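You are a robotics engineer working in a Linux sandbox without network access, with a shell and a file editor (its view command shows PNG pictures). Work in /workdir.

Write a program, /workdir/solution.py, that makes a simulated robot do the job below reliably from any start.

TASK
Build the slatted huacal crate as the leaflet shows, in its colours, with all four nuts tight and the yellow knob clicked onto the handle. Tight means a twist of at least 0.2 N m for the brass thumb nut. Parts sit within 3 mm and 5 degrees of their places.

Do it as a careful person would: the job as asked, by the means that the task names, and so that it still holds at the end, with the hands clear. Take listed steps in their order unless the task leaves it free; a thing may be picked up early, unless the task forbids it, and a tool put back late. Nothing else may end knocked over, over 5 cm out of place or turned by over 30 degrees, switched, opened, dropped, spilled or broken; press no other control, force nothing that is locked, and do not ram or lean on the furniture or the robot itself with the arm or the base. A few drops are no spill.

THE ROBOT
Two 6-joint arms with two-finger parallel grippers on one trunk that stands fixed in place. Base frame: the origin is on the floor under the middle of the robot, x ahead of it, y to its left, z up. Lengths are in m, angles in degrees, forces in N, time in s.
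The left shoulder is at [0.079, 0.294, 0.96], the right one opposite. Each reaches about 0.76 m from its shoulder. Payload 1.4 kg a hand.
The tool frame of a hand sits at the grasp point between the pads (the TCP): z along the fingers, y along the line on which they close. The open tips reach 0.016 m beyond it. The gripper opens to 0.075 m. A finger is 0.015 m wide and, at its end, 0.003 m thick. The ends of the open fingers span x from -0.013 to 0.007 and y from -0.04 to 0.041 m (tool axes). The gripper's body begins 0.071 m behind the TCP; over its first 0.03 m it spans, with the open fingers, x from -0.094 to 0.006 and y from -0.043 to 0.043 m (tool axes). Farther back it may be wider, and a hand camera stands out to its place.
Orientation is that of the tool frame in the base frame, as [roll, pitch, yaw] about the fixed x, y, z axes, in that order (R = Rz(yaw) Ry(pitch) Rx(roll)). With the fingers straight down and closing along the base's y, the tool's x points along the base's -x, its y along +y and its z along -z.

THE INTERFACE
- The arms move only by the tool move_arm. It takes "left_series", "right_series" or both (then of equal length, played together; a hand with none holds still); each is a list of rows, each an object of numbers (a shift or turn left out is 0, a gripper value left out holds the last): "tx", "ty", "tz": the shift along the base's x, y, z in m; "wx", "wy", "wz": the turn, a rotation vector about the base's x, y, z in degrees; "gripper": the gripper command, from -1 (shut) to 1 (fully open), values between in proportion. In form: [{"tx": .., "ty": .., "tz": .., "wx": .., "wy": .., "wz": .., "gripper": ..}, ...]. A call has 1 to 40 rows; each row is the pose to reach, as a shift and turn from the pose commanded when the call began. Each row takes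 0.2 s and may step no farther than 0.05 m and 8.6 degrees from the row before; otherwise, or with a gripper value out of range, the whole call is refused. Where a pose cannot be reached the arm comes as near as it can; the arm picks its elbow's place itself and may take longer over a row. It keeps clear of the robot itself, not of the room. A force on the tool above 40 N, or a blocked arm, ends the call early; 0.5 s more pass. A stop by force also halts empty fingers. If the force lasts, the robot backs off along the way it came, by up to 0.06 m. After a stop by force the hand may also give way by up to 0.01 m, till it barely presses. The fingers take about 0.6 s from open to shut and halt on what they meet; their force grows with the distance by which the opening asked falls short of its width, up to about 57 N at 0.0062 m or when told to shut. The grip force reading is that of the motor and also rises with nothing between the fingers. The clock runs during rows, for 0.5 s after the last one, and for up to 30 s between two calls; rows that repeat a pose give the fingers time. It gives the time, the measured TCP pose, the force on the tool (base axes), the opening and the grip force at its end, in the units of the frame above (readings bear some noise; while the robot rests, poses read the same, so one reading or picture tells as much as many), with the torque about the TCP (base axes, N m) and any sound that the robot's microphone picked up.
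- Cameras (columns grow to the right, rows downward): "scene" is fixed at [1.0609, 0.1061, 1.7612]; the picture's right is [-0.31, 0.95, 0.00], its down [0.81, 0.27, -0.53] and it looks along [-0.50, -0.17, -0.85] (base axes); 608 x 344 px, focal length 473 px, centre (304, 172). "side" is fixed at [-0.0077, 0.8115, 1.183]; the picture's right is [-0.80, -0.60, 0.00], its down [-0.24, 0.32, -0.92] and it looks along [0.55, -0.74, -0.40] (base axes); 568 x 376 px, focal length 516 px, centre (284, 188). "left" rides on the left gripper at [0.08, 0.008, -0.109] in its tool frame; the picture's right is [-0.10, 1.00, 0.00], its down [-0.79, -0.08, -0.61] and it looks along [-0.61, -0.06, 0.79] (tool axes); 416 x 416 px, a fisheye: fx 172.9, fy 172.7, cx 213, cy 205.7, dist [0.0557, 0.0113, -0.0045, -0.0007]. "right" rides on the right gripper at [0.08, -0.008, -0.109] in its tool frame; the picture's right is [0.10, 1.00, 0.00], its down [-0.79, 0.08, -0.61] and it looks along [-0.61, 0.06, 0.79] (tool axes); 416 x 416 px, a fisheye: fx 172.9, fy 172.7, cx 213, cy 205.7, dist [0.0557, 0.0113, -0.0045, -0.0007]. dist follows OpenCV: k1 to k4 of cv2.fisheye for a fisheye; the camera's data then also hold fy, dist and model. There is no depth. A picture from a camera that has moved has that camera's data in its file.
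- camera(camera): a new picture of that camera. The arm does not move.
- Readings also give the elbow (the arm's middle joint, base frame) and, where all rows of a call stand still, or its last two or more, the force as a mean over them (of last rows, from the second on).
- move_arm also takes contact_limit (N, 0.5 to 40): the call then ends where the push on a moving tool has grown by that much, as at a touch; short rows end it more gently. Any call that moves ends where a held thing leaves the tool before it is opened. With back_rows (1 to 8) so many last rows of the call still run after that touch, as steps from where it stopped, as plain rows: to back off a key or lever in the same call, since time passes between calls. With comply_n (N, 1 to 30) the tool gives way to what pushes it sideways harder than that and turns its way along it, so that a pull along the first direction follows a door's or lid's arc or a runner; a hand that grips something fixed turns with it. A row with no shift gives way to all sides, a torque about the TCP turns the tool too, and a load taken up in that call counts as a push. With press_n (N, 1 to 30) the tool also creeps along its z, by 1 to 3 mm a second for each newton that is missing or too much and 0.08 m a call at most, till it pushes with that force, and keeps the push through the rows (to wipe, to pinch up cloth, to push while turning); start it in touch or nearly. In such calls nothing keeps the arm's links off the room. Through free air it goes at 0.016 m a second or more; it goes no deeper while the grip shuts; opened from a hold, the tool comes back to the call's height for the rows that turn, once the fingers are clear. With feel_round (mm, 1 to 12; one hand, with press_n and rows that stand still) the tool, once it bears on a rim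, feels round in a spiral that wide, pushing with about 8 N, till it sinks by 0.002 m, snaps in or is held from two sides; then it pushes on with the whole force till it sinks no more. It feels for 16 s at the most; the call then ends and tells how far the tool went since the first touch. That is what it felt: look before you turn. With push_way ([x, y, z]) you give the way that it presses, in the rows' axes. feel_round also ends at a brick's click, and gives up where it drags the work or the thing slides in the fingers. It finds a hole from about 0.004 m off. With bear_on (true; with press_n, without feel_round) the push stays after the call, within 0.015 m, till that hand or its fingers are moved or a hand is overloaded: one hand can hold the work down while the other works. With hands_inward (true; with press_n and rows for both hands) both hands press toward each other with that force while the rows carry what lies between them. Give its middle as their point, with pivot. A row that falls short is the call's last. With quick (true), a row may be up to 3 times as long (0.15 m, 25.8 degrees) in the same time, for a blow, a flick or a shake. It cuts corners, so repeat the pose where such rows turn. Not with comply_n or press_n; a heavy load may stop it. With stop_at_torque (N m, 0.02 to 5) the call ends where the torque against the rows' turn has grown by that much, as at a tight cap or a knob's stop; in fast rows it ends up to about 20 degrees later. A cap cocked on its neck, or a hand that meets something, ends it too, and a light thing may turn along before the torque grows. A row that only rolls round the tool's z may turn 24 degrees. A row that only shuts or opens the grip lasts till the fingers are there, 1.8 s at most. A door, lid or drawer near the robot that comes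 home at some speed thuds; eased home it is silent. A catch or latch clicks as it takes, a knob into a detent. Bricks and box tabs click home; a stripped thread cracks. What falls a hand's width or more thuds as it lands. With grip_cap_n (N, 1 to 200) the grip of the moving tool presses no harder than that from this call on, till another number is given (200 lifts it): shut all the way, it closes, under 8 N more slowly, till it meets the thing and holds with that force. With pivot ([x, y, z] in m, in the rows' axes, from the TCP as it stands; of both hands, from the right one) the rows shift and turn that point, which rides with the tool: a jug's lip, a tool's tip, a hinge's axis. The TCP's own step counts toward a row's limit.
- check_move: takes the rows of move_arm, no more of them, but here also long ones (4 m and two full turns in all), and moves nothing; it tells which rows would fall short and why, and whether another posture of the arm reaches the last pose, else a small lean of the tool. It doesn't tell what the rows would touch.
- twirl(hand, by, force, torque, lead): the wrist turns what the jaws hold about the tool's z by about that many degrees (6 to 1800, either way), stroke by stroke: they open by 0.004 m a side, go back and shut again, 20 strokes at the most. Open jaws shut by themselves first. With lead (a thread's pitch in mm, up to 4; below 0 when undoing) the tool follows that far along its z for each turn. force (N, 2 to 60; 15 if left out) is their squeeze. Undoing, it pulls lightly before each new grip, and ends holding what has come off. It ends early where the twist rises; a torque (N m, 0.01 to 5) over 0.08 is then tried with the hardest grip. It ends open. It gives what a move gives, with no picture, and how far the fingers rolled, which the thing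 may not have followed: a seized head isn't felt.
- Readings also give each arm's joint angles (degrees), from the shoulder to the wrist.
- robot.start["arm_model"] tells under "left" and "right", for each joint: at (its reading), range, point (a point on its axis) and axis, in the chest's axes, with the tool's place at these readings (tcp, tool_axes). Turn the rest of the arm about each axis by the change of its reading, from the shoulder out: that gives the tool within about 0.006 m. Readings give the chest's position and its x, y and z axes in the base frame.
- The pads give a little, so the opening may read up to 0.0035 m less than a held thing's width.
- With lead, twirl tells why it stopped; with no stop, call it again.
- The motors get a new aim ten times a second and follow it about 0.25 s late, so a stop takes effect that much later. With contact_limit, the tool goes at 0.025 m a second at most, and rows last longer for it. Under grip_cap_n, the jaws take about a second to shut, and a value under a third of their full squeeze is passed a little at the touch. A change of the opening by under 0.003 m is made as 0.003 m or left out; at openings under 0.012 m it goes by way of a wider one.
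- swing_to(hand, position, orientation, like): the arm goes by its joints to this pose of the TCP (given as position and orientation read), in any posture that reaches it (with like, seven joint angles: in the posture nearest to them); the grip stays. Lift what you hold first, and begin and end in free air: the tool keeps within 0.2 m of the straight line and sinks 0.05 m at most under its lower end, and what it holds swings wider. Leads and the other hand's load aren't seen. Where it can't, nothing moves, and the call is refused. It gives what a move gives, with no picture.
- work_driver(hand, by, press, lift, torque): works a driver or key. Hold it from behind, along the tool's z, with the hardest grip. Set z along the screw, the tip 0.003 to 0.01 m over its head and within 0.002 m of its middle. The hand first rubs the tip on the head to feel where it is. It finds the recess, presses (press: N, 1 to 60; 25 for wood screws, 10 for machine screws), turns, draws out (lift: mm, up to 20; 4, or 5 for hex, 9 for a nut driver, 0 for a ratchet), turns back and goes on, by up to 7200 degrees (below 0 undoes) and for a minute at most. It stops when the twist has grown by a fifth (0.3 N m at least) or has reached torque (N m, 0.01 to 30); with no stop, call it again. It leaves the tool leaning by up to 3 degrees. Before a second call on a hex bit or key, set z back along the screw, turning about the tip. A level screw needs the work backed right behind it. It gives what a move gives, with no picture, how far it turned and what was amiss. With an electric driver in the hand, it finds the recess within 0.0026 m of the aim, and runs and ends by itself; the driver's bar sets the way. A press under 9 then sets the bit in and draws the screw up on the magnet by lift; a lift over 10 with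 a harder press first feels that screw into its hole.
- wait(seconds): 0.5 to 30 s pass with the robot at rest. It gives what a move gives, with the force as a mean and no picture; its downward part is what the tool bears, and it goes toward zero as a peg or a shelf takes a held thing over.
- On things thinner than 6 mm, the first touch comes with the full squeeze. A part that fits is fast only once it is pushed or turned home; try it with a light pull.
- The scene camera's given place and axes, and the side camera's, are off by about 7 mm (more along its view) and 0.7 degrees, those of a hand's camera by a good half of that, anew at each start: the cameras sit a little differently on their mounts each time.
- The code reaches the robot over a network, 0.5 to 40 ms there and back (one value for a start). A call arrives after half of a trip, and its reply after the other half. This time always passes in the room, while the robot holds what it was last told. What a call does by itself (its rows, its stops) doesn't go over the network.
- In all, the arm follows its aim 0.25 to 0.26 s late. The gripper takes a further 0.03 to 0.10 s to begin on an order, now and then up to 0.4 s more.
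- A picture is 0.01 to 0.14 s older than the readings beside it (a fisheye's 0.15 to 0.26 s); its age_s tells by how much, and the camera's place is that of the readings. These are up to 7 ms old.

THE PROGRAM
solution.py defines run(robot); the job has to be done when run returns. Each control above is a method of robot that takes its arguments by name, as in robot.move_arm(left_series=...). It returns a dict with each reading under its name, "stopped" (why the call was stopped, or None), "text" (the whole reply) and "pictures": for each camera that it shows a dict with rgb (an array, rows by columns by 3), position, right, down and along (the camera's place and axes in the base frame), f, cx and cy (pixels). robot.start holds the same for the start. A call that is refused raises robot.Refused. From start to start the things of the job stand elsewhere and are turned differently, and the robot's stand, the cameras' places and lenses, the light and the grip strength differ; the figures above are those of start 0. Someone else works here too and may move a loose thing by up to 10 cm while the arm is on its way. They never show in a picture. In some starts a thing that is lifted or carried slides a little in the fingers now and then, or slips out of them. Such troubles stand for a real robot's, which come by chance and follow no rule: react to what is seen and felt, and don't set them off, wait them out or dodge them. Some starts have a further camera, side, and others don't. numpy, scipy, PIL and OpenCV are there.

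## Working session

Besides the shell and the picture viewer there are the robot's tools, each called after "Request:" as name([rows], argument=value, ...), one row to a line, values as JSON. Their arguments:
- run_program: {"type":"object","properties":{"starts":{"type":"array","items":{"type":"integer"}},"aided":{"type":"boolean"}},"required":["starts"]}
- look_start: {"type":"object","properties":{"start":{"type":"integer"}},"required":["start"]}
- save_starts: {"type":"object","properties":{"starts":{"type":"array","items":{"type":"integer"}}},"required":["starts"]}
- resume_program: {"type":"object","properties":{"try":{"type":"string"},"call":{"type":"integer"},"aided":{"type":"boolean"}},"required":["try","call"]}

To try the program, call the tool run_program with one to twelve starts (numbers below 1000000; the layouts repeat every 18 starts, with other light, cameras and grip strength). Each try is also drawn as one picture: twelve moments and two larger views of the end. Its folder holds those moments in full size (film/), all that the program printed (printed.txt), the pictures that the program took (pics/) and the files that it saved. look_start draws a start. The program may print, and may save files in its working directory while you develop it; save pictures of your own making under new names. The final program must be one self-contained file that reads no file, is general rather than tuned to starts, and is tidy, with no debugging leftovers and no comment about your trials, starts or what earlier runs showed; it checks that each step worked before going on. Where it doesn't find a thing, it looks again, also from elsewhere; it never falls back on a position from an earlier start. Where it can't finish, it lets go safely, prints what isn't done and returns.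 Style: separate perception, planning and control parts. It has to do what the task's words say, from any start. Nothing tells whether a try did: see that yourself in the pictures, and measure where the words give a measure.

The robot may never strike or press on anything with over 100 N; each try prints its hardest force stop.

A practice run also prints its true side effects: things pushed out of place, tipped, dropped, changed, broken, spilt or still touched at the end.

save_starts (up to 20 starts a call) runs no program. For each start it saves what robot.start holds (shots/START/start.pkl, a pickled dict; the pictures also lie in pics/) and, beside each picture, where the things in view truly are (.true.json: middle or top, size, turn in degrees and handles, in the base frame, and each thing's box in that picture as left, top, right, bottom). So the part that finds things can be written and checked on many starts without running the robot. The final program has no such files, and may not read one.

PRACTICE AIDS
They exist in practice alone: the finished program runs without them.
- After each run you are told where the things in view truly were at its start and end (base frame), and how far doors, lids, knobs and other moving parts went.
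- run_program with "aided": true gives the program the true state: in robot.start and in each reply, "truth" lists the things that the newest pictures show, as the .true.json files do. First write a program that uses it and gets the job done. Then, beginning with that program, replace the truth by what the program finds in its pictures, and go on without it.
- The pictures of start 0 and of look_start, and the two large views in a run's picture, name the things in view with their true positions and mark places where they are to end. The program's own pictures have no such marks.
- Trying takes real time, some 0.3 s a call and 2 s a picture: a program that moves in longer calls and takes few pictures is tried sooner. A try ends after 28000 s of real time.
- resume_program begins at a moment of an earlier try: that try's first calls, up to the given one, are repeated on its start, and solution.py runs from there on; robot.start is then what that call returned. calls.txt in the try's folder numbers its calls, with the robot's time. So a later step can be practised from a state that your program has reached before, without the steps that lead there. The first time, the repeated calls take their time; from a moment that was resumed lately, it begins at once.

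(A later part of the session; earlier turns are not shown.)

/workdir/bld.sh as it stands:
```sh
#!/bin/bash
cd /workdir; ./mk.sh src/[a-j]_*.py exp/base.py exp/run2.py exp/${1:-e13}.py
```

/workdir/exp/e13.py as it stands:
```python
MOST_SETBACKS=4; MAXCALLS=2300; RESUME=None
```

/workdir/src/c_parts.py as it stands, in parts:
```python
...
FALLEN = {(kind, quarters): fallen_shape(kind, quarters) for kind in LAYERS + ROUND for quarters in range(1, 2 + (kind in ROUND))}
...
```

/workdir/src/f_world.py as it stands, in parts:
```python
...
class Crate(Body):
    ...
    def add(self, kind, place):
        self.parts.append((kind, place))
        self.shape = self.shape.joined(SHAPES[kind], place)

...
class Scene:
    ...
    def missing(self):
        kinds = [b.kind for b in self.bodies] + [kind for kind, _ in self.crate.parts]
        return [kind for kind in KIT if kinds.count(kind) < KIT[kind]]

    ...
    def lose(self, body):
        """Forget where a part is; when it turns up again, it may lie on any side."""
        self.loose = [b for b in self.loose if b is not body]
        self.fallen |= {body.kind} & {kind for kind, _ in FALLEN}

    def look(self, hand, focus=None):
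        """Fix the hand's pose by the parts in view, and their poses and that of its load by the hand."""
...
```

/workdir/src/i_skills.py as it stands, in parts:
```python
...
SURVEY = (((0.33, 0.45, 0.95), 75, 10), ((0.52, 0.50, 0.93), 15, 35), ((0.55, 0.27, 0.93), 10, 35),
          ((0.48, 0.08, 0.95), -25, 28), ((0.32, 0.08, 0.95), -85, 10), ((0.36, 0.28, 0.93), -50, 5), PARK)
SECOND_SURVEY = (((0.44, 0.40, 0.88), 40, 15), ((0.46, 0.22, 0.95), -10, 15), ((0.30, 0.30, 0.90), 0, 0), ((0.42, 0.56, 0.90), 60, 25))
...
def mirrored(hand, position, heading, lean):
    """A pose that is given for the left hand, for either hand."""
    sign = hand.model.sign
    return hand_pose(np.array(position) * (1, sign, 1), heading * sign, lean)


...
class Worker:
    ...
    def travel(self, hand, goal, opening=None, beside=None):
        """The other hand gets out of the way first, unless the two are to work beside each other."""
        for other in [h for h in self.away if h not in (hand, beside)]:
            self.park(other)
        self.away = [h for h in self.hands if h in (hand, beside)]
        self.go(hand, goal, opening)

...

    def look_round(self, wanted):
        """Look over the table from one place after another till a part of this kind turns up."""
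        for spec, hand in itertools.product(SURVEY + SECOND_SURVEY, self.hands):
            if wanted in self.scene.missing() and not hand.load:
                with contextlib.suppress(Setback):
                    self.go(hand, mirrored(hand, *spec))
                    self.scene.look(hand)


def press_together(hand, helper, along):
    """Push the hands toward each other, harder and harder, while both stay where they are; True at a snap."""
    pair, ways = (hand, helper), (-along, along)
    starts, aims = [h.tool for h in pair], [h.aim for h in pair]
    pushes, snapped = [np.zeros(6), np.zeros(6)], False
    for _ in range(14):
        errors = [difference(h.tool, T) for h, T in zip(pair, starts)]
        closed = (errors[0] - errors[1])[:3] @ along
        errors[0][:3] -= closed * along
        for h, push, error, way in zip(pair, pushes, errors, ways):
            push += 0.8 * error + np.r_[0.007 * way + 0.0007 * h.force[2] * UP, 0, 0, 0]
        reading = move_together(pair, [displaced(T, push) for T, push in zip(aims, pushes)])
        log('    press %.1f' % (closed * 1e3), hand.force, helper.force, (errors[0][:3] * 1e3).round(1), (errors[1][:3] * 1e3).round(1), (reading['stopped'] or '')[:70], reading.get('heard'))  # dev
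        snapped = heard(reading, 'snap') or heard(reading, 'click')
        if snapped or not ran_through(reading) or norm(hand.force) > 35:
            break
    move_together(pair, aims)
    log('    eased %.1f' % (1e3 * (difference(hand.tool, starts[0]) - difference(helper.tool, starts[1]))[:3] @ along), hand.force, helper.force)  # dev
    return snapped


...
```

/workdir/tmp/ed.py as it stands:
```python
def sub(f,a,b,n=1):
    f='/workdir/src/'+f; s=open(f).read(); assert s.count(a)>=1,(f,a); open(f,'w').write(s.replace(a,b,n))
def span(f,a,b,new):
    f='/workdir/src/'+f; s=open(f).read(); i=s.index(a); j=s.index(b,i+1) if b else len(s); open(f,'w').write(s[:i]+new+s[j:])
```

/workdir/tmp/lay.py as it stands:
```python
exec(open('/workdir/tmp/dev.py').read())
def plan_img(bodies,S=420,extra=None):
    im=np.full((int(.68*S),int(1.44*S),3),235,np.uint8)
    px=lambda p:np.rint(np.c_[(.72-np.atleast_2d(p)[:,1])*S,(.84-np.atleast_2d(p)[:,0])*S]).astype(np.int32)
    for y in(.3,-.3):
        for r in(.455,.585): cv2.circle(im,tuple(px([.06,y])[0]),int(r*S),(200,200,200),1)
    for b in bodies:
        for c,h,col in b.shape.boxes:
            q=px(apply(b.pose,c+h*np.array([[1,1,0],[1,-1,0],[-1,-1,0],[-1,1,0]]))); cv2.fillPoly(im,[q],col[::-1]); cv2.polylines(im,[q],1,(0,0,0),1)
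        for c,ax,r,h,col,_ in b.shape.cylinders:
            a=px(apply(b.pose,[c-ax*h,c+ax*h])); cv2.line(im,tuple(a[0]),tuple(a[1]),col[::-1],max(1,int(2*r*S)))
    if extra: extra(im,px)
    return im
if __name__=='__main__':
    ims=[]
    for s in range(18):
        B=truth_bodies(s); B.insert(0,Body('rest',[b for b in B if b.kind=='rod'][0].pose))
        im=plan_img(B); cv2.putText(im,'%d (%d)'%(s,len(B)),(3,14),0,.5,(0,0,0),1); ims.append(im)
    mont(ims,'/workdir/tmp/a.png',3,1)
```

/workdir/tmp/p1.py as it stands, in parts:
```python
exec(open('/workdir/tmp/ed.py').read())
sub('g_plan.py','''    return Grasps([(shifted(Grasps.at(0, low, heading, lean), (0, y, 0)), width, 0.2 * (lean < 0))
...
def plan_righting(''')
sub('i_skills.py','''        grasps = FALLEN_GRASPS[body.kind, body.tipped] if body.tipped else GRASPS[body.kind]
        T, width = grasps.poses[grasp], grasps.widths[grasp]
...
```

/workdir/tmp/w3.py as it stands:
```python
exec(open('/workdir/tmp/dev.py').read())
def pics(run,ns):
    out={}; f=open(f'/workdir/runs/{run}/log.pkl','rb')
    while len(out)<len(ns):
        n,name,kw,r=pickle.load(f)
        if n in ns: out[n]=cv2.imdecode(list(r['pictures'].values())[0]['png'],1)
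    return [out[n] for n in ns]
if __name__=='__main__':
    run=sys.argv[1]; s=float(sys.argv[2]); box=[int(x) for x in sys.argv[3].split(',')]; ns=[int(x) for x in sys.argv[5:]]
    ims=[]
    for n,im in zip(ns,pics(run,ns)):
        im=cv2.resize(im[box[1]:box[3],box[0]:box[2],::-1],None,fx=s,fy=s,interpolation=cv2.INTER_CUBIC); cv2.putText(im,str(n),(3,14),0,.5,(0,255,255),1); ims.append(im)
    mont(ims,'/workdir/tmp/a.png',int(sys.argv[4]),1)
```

```bash
cd /workdir; cat src/e_detect.py
```

```text
# --------------------------------------------------------------------------------------
# Perception: finding parts by their colours
# --------------------------------------------------------------------------------------

# A typical colour, and the spread of log(R/G), log(B/G) and log(brightness) about it.
TINT = {'table': ((98, 128, 121), (0.07, 0.05, 0.3)), 'wood': ((208, 184, 124), (0.06, 0.08, 0.19)),
        'red': ((198, 76, 73), (0.24, 0.1, 0.24)), 'white': ((236, 246, 236), (0.06, 0.06, 0.16)),
        'green': ((84, 166, 92), (0.13, 0.15, 0.24)), 'blue': ((37, 64, 106), (0.12, 0.14, 0.45)),
        'rod': ((126, 88, 58), (0.09, 0.1, 0.28)), 'yellow': ((152, 131, 46), (0.1, 0.25, 0.45))}
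CELL = 0.003


@functools.lru_cache(1)
def tint_shares(view):
    """For each tint, how far each pixel belongs to it."""
    def features(rgb):
        c = np.log(rgb + np.float32(8))
        return c[..., 0] - c[..., 1], c[..., 2] - c[..., 1], np.log(rgb.sum(-1) / 3 + 1)

    seen, likeness = features(view.rgb), {}
    for name, (colour, spreads) in TINT.items():
        plain, bright = (features(np.minimum(np.float32(colour) * k, view.ceiling)) for k in (1.0, 1.25))
        lows, highs = np.minimum(plain, bright), np.maximum(plain, bright)
        highs[2] = plain[2]
        likeness[name] = np.exp(-0.5 * sum(((f - np.clip(f, low, high)) / np.float32(spread)) ** 2
                                           for f, low, high, spread in zip(seen, lows, highs, spreads)))
    total = sum(likeness.values()) + np.float32(0.004)
    return {name: value / total for name, value in likeness.items()}


def grid(xs, ys):
    return [(x, y) for x in xs for y in ys]


def stencil(kind):
    """A lying part's tint and height, points that should show that tint, and points around that should not."""
    if kind == 'floor':
        x, y = POST_X + DECK_RIM, POST_Y + DECK_RIM
        inside = grid(np.linspace(0.01 - x, x - 0.01, 8), np.linspace(0.01 - y, y - 0.01, 5))
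        outside = grid(np.linspace(-x, x, 8), (y + 0.012, -y - 0.012)) + grid((x + 0.012, -x - 0.012), np.linspace(-y, y, 6))
        return 'wood', DECK_TOP, inside, outside
    if kind in ROUND:
        ring = np.array([(math.cos(a), math.sin(a)) for a in np.arange(10) * math.pi / 5])
        return 'yellow', NUT_H, 0.008 * ring, 0.024 * ring
    if kind == 'rod':
        end = ROD_L / 2 - 0.007
        inside = grid(np.linspace(-end, end, 14), (0,)) + grid((-end,), (0.007, -0.007))
        outside = grid(np.linspace(0.03 - end, end - 0.04, 6), (0.016, -0.016)) + grid((end, end - 0.01), (0.011, -0.011))
        return 'rod', ROD_Z + 0.002, inside, outside + grid((end + 0.018, -end - 0.022), (0, 0))
    if kind == 'rest':
        end = REST_L / 2 - 0.008
        outside = grid(np.linspace(-end, end, 6), (0.03, -0.03)) + grid((end + 0.022, -end - 0.022), (0.014, -0.014))
        return 'wood', 0.008, grid(np.linspace(-end, end, 10), (0.014, -0.014)), outside
    half = POST_Y if kind in ('short', 'blue') else POST_X
    inside = grid(np.linspace(0.01 - half, half - 0.01, 10), (0.004, -0.004)) + grid((half + 0.007, -half - 0.007), (0.005, -0.005))
    sides = (half, half - 0.015, 0.015 - half, -half) if kind == 'blue' else np.linspace(-half, half, 6)
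    outside = grid(sides, (0.021, -0.021)) + grid((half + 0.024, -half - 0.024), (0.005, 0, -0.005))
    return 'wood' if kind == 'short' else kind, SLAT_H, inside, outside


def sightings(view, kind, reach, least=0.45):
    """Rough poses, best first, at which the picture looks like a part of this kind on the table."""
    tint, height, inside, outside = stencil(kind)
    xs, ys = (a[np.abs(a - c) < reach + 0.13]
              for a, c in zip((np.arange(0.05, 0.98, CELL), np.arange(-0.92, 0.92, CELL)), view.pose[:2, 3]))
    x, y = np.meshgrid(xs, ys, indexing='ij')
    uv = view.pixels(np.stack([x, y, np.full(x.shape, TABLE_Z + height)], -1))
    seen = view.sees(uv).astype(np.float32)
    share = view.sample(uv, tint_shares(view)[tint]) * seen
    near = np.hypot(x - view.pose[0, 3], y - view.pose[1, 3]) < reach
    size, stride = (25, 3) if kind == 'floor' else (11, 2) if kind == 'rest' else (5, 1)
    chosen = near & (cv2.blur(share, (size, size)) > (0.3 if kind in ('rod', 'rest') else 0.45))
    centres = np.argwhere(chosen)
    centres = centres[(centres % stride == 0).all(1) & (centres.sum(1) % 2 == 0)]
    if not len(centres):
        return []
    pad = 50
    share, unseen = np.pad(share, pad), np.pad(1 - seen, pad, constant_values=1)
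    spoil, width = (1.2 * share + 0.4 * unseen).ravel(), share.shape[1]
    yaws = np.radians(np.arange(0, 1 if kind in ROUND else 360 if kind == 'rod' else 180, 5))
    places = (centres + pad) @ (width, 1)
    scores = np.zeros((len(yaws), len(centres)))
    for row, yaw in zip(scores, yaws):
        a, b = (np.rint(np.array(p) @ rot_z(yaw)[:2, :2].T / CELL).astype(int) @ (width, 1) for p in (inside, outside))
        row[:] = (share.ravel()[places + a[:, None]] + 0.3 * unseen.ravel()[places + a[:, None]]).mean(0)
        hopeful = row > least
        row[hopeful] -= spoil[places[hopeful] + b[:, None]].mean(0)
    best, found = scores.max(0), []
    room = (0.1, 0.1) if kind == 'floor' else (0.018, 0.018) if kind in ROUND else (0.06, 0.016)
    while best.max() > least and len(found) < KIT[kind] + 4:
        k = best.argmax()
        T = pose((xs[centres[k, 0]], ys[centres[k, 1]], TABLE_Z), rot_z(yaws[scores[:, k].argmax()]))
        found.append(T)
        best[(np.abs((centres - centres[k]) * CELL @ T[:2, :2]) < room).all(1)] = 0
    return found


def looks_right(view, body, others):
    """Whether the body shows its own colour, its holes are dark and, lying loose, it has the table around it."""
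    tint, height, inside, outside = stencil(body.kind)
    eye = view.pose[:3, 3]

    def visible(points, owner):
        uv = view.pixels(apply(body.pose, points))
        return uv[view.sees(uv) & (cast(eye, view.rays(uv), [body] + others)[3] == owner)]

    def level(points, z):
        return np.column_stack([points, np.full(len(points), z)])

    def mean(uv, image, default):
        return view.sample(uv, image).mean() if len(uv) else default

    shares, luma = tint_shares(view), view.rgb @ LUMA
    own = visible(level(inside, height), 0)
    if len(own) < 0.4 * len(inside) or mean(own, shares[tint], 0) < 0.5:
        return False
    if mean(visible(level(1.15 * np.array(outside), 0), -1), shares['table'], 1) < 0.35:
        return False
    holes = [centre for centre, axis, _ in body.shape.holes if axis[2] > 0]
    if body.kind == 'knob' and not body.tipped:
        return mean(visible([(0, 0, KNOB_H + KNOB_CAP_H)], 0), luma, 0) > 0.93 * mean(own, luma, 0)
    return not holes or mean(visible(holes, 0), luma, math.inf) < 0.88 * max(mean(own, luma, 0), 90 * (tint == 'blue'))


def overlap(a, b):
    """Whether two lying parts would take up the same room."""
    if {a.kind, b.kind} == {'rod', 'rest'}:
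        return False
    for one, other in ((a, b), (b, a)):
        points = apply(inv(other.pose) @ one.pose, np.pad(stencil(one.kind)[2], ((0, 0), (0, 1))))
        if (np.abs(points[:, :2]) < np.abs(other.shape.edges[:, :2]).max(0)).all(1).mean() > 0.25:
            return True
    return False


def ways_to_lie(kind, T, eye):
    """A part that has fallen to about this pose, on each of its sides."""
    turns, ahead = 12 if kind in ROUND else 2, unit((T[:3, 3] - eye) * (1, 1, 0))
    ways = [(0, 0), (2, 0)] + [(1, 2 * math.pi * k / turns) for k in range(turns)]
    return [Body(kind, shifted(T, shift * ahead) @ pose(rotation=rot_z(yaw)), tipped=tipped).may_slide(0.008, 0.3)
            for tipped, yaw in ways if not tipped or (kind, tipped) in FALLEN for shift in (-0.004, 0.002, 0.008)]


def find(view, kinds, known=(), reach=0.42, fallen=()):
    """The parts of these kinds that lie on the table in this view, apart from the known ones; fallen kinds on any side."""
    eye, rated = view.pose[:3, 3], []
    for kind in kinds:
        for T in sightings(view, kind, reach, 0.35 if kind in fallen else 0.45):
            if any(overlap(Body(kind, T), other) for other in known):
                continue
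            if kind not in fallen:
                body = Body(kind, T).may_slide(0.008, 0.08)
                (matched,), (shown,) = fit(view, [body], reaches=(6, 3, 2, 1.5), others=known).agreement()
                rated += [(matched ** 3 / shown ** 2, body)] if matched > max(0.5 * shown, 12) else []
            elif kind not in ROUND or cast(eye, unit([T[:3, 3] + NUT_H * UP - eye]), known)[3][0] < 0:
                for body in ways_to_lie(kind, T, eye):
                    (matched,), (shown,) = fit(view, [body], reaches=(4, 3, 2, 1.5), others=known).agreement()
                    rated += [(matched / (shown + 10), body)] if matched > max(0.4 * shown, 15) else []
    found = []
    for _, body in sorted(rated, key=lambda pair: -pair[0]):
        if not any(overlap(body, other) for other in found) and looks_right(view, body, found + list(known)):
            found.append(body)
    return found


def rough_slats(view):
    """The floor and the slats that a view clearly shows, free to follow its camera over the table."""
    found = []
    for kind in dict.fromkeys(('floor',) + LAYERS):
        for T in sightings(view, kind, 0.35, 0.6)[:KIT[kind]]:
            body = Body(kind, T).may_slide(0.05, 0.15)
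            if not any(overlap(body, other) for other in found):
                found.append(body)
    return found


def hues(rgb):
    """The number of the table's or slats' colour that each colour is nearest to, whatever its brightness."""
    def chroma(c):
        c = np.log(np.asarray(c, np.float32) + 8)
        return c[..., ::2] - c[..., 1:2]

    known = chroma([TINT[name][0] for name in ('table', 'wood', 'red', 'white', 'green', 'blue')])
    return ((chroma(rgb)[..., None, :] - known) ** 2).sum(-1).argmin(-1)


def hue_scores(view, body, steps):
    """How well the body and the table round it show their colours if it has slid by each of these steps (x, y, yaw)."""
    eye, corners = view.pose[:3, 3], body.shape.edges[:, :3]
    low, high = corners.min(0) - (0.025, 0.025, 0.01), corners.max(0) + (0.025, 0.025, 0)
    rays = unit(apply(body.pose, np.random.default_rng(0).uniform(low, high, (1200, 3))) - eye)
    depth, _, colour, _ = cast(eye, rays, [body])
    points = eye + depth[:, None] * rays - body.position
    near = norm(points[:, :2], axis=1) < body.shape.radius + 0.08
    points, expected = points[near], hues(colour[near])
    picture, scores = np.where(view.usable, hues(view.rgb), -1), []
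    for part in np.array_split(steps, 1 + len(steps) // 400):
        xy = placed(part, points)
        uv = view.pixels(np.dstack([xy, np.broadcast_to(points[:, 2], xy.shape[:2])]) + body.position)
        column, row = np.moveaxis(np.clip(np.rint(uv).astype(int), 0, np.array(picture.shape[::-1]) - 1), -1, 0)
        seen = picture[row, column]
        scores.append(((seen == expected).sum(1) + 10) / ((seen >= 0).sum(1) + 30))
    return np.concatenate(scores)


def slide_steps(distance, count, angle, turns):
    shifts = np.linspace(-distance, distance, 2 * count + 1)
    return np.stack(np.meshgrid(shifts, shifts, np.linspace(-angle, angle, 2 * turns + 1)), -1).reshape(-1, 3)


def slid(T, step):
    return displaced(T, np.array([step[0], step[1], 0, 0, 0, step[2]]))


def align_by_colour(view, body):
    """The edges of stacked slats all look alike, so their colours have to tell which one is which."""
    steps = slide_steps(0.012, 3, 0.04, 1)
    scores = hue_scores(view, body, steps)
    if scores.max() > scores[len(steps) // 2] + 0.025:
        log('      by colour', steps[scores.argmax()])  # dev
        body.pose = slid(body.pose, steps[scores.argmax()])


def relocate(view, body):
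    """The pose, up to a hand's width and more from where it was, at which a body best shows its colours."""
    copy = Body(body.kind, body.pose, body.shape)
    for distance, angle, count in ((0.13, 0.45, 11), (0.03, 0.2, 5), (0.008, 0.06, 3)):
        steps = slide_steps(distance, count, angle, 3)
        copy.pose = slid(copy.pose, steps[(hue_scores(view, copy, steps) - 0.2 * norm(steps * (1, 1, 0.1), axis=1)).argmax()])
    return copy
```

```bash
cd /workdir; python3 tmp/w3.py 029_start10 1.2 0,0,416,416 4 188 190 199 217 2>&1 | tail -3; sed -n 100,106p runs/029_start10/dev.txt
```

```text
    look 213 [ 0.1 -0.1  0.1] 0.02 
    look 215 [ 1.2 -1.1 -1.9] 0.12 
      found nut [0.4825 0.5592 0.74  ] tipped 1 unsure True
inspect nut [0.4825 0.5592 0.74  ] left
    look 217 [-0.6 -1.5 -0.2] 0.13 
      found nut [0.4842 0.5562 0.74  ] tipped 1 unsure False
STORY nut ['round', '?1', 'S:the nut part is not where it w', 'round', '?1', 'S:the nut part is not where it w', 'round', '?1', 'S:the nut part is not where it w', 'round', '?1', '1', 'NOWAY']
```

View /workdir/tmp/a.png

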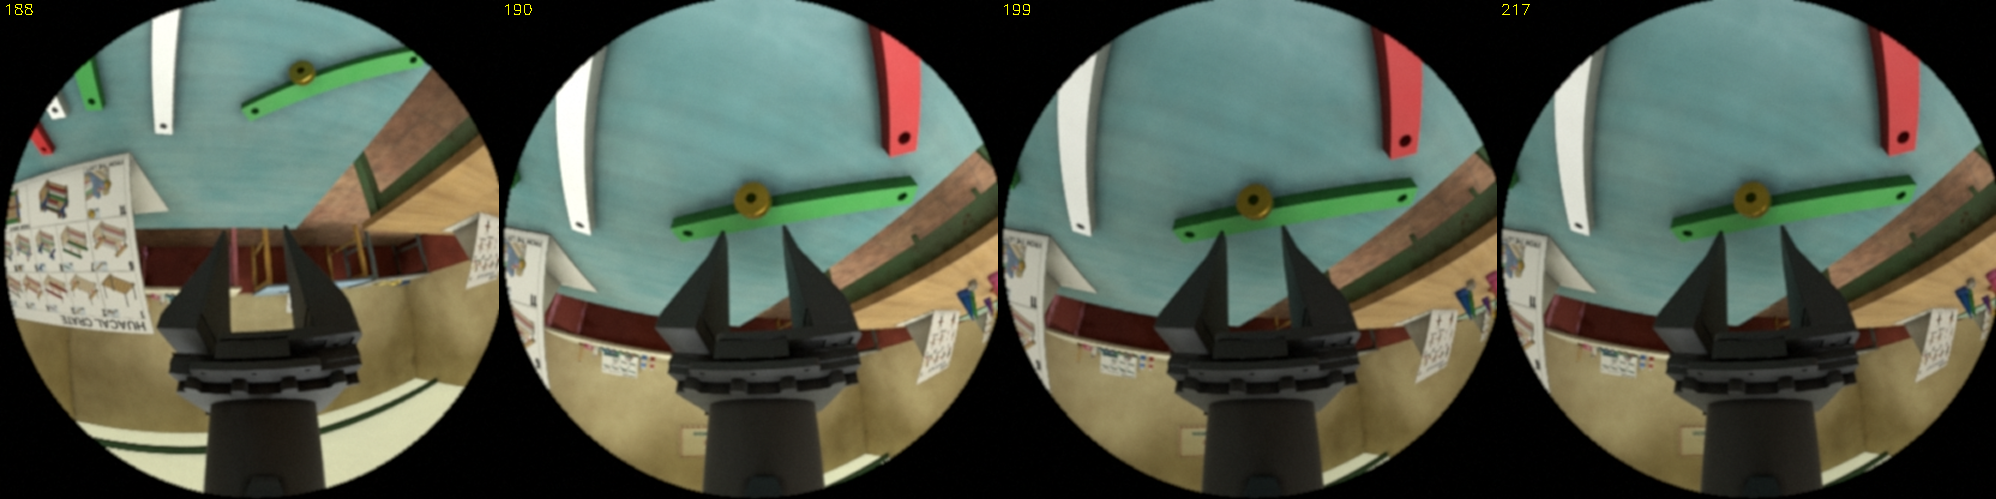

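```bash
cd /workdir; for d in runs/027_*; do echo "$d: $(tail -4 $d/printed.txt 2>/dev/null | tr '\n' '|' | cut -c1-250)"; done
cat > tmp/p.py <<'E'
exec(open('/workdir/tmp/ed.py').read())
span('i_skills.py','    def look_round(self, wanted):','\n\n\ndef press_together','''    def look_round(self, wanted):
        """Look over the table from one place after another till a part of this kind turns up, on whichever side."""
        self.scene.may_have_fallen(wanted)
        for specs, hand in itertools.product((SURVEY, SECOND_SURVEY), sorted(self.hands, key=lambda hand: hand not in self.away)):
            for spec in specs:
                if wanted in self.scene.missing():
                    with contextlib.suppress(Setback):
                        self.travel(hand, mirrored(hand, *spec))
                        self.scene.look(hand)''')
sub('f_world.py','''        self.fallen |= {body.kind} & {kind for kind, _ in FALLEN}
''','''        self.may_have_fallen(body.kind)

    def may_have_fallen(self, kind):
        if (kind, 1) in FALLEN:
            self.fallen.add(kind)
''')
E
cat tmp/ed.py; python3 tmp/p.py; sed -n '/def look_round/,/def press_together/p' src/i_skills.py; grep -n "look_round" src/*.py
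```

```text
runs/027_start36: Setback: there is no free way|Setback: there is no free way|Not done: running a nut down, setting the nuts on, tightening the nuts, the handle rod, the knob, putting the rod's rest back.|calls 970|
runs/027_start37: The crate is built.|calls 1594|
runs/027_start40: Setback: the nut part is not where it was|Setback: the short part is not where it was|The crate is built.|calls 1579|
runs/027_start42: Setback: there is no free way|Setback: there is no free way|Not done: running a nut down, setting the nuts on, tightening the nuts, the handle rod, the knob, putting the rod's rest back.|calls 1040|
runs/027_start44: Setback: the nut part is not where it was|The crate is built.|calls 1416|
runs/027_start45: The crate is built.|calls 1436|
runs/027_start46: Setback: the left arm was stopped: out of reach|Setback: the left arm was stopped: out of reach|Not done: the knob, putting the rod's rest back.|calls 1416|
runs/027_start47: Setback: the grasp on the nut part failed|Setback: there is no nut part to be had|Not done: setting the nuts on, tightening the nuts, the handle rod, the knob, putting the rod's rest back.|calls 1413|
runs/027_start48: Setback: the crate cannot be moved aside|Setback: the crate cannot be moved aside|Not done: putting the rod's rest back.|calls 1580|
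runs/027_start49: The crate is built.|calls 1591|
runs/027_start50: Setback: a slat sticks on the posts|Setback: the floor part is not where it was|The crate is built.|calls 1468|
runs/027_start51: The crate is built.|calls 1433|
def sub(f,a,b,n=1):
    f='/workdir/src/'+f; s=open(f).read(); assert s.count(a)>=1,(f,a); open(f,'w').write(s.replace(a,b,n))
def span(f,a,b,new):
    f='/workdir/src/'+f; s=open(f).read(); i=s.index(a); j=s.index(b,i+1) if b else len(s); open(f,'w').write(s[:i]+new+s[j:])
    def look_round(self, wanted):
        """Look over the table from one place after another till a part of this kind turns up, on whichever side."""
        self.scene.may_have_fallen(wanted)
        for specs, hand in itertools.product((SURVEY, SECOND_SURVEY), sorted(self.hands, key=lambda hand: hand not in self.away)):
            for spec in specs:
                if wanted in self.scene.missing():
                    with contextlib.suppress(Setback):
                        self.travel(hand, mirrored(hand, *spec))
                        self.scene.look(hand)


def press_together(hand, helper, along):
src/i_skills.py:484:    def look_round(self, wanted):
src/j_job.py:153:            self.worker.look_round(kind)
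```

```bash
cd /workdir; cat > tmp/p.py <<'E'
exec(open('/workdir/tmp/ed.py').read())
span('i_skills.py','    def look_round(self, wanted):','\n\n\ndef press_together','''    def look_round(self, wanted):
        """Look over the table from one place after another till a part of this kind turns up."""
        for specs, hand in itertools.product((SURVEY, SECOND_SURVEY), sorted(self.hands, key=lambda hand: hand not in self.away)):
            for spec in specs:
                if wanted in self.scene.missing():
                    with contextlib.suppress(Setback):
                        self.travel(hand, mirrored(hand, *spec))
                        self.scene.look(hand)
        if wanted in self.scene.missing():
            self.scene.may_have_fallen(wanted)''')
E
python3 tmp/p.py; sed -i 's/MOST_SETBACKS=4; MAXCALLS=2300/MOST_SETBACKS=6; MAXCALLS=2400/' exp/e13.py; ./bld.sh; cat tmp/mock.py | head -80
```

```text
exec(open('/workdir/tmp/dev.py').read())
LOG=[]; import re
def log(*a):
    if not str(a[0]).startswith('    '): LOG.append(a)
class MH(Hand):
    force=torque=np.zeros(3)
    def __init__(s,side):
        s.side=side; s.model=ArmModel(side); s.load=[]; s.shut=False; s.lag=np.zeros(6); s.reading={'time_s':0,'stopped':None,'text':''}; s.w=0; s.aim=None; s.robot=type("R",(),dict(camera=lambda s,**k:0,n=0))(); s.mount=pose((.08,0,-.109))
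        s.reading[side+'_force']=np.zeros(3)
    def _read_pose(s): return s.aim
    opening=property(lambda s:s.w)
    def _send(s,aims,opening=None,**kw):
        for a in aims:
            if s.model.chain.margin(s.model.chain.inverse(a))<-.02: LOG.append(('LIMIT',s.side,np.degrees(s.model.chain.inverse(a)).round())); break
        s.aim=aims[-1]; s.reading['time_s']+=len(aims)*.2+.5; s.carry(s.load)
        if opening is not None: s.w=opening or (getattr(s,'next_w',0) if 'grip_cap_n' in kw else 0)
        s.reading['stopped']='torque' if 'stop_at_torque' in kw else None
        return True
class MW(Worker):
    def pick(s,hand,body,g): hand.next_w=grasps_of(body).widths[g]-.002; super().pick(hand,body,g)
    def pull_floor(s,hand,*a): hand.next_w=.006; super().pull_floor(hand,*a)
    def stroke(s,hand,*a): hand.next_w=.025; return super().stroke(hand,*a)
    def hold_crate(s,hand,*a): hand.next_w=.032; return super().hold_crate(hand,*a)
    def click_on(s,hand,*a): s.other(hand).next_w=.022; return super().click_on(hand,*a)
    def move_crate(s,hand,*a): hand.next_w=.011; return super().move_crate(hand,*a)
press_together=lambda *a:True; tip_shift=lambda *a:np.zeros(3)
Scene.look=lambda s,h,f=None:None
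def mock_job(sc,H):
    J=Job(H,sc); J.worker=MW(H,sc); return J
def scene_of(s):
    d=pickle.load(open('/workdir/tmp/scenes.pkl','rb'))[s]; H=[MH('left'),MH('right')]
    for h,e in zip(H,d['errors']): h.model.set_errors(e); h.aim=h._nominal(mirrored(h,*PARK))
    return Scene([Body(k,T) for k,T in d['bodies']],d['table'],d['other']),H
def brief(a):
    if a[0]=='pick': return '%s:%s(%d,%d)'%(a[1][0],a[2],a[5]*1e3,a[6])
    if a[0]=='put': return '>%.2f,%.2f'%tuple(a[3][:2])
    if a[0]=='pull': return 'PULL%s%d'%(a[1][0],np.linalg.norm(a[3])*100)
    if a[0]=='drag': return 'DRAG%s-%s%d'%(a[1][0],a[2],np.linalg.norm(a[4])*100)
    if a[0]=='crate': return 'CRATE%s%.2f'%(a[1][0],a[2][1])
    if a[0]=='thread': return '#'
    if a[0] in('nut','run down','tighten','hold','rod','knob'): return a[0].upper()[:4].strip()+a[1][0]+(str(a[3]) if a[0]=='nut' else '')
    return ' '.join(map(str,a))
if __name__=='__main__':
    exec(open('/workdir/tmp/lay.py').read().split("if __name__")[0].split('\n',1)[1]); ims=[]
    for s in map(int,sys.argv[1:]):
        sc,H=scene_of(s); J=mock_job(sc,H); LOG.clear(); t=time.time(); ims.append(plan_img(sc.bodies)); shown=False
        try:
            for k in range(80):
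                if not J.step(): break
                if sc.crate.parts and not shown: ims.append(plan_img(sc.bodies)); shown=True
        except Setback as e: LOG.append(('SETBACK',e))
        if not shown: ims.append(plan_img(sc.bodies))
        ims.append(plan_img(sc.bodies))
        print(s,'cpu %.0f robot %.0f'%(time.time()-t,sum(h.reading['time_s'] for h in H)),re.sub(r'[lr]:(short|red|white|green|blue)\S+ #','#',' '.join(map(brief,LOG))).replace('# ','#').replace('l:nut(0,18) NUTl','N'))
    mont(ims,'/workdir/tmp/a.png',3,.8)
```

```bash
cd /workdir; timeout 500 python3 tmp/mock.py 3 2>&1 | tail -3 | cut -c1-600; tail -3 solution.py
```

```text
3 cpu 22 robot 1091 r:rest(-70,18) >0.40,-0.42 r:blue(0,18) >0.38,-0.26 r:short(0,18) >0.28,-0.28 DRAGr-short6 PULLl12 PULLr4 ##############N53 RUNl N53 RUNr N52 RUNl l:nut(0,25) NUTl30 RUNr HOLDr TIGHl TIGHl HOLDl TIGHr TIGHr r:rod(-114,32) RODr HOLDl l:knob(0,22) KNOBl CRATEr-0.06 r:rest(70,39) >0.33,0.18
    job = Job.last; dump_state(job, robot); log('== end call', robot.n); print('calls', robot.n)
    robot.camera(camera='scene')
MOST_SETBACKS=6; MAXCALLS=2400; RESUME=None
```

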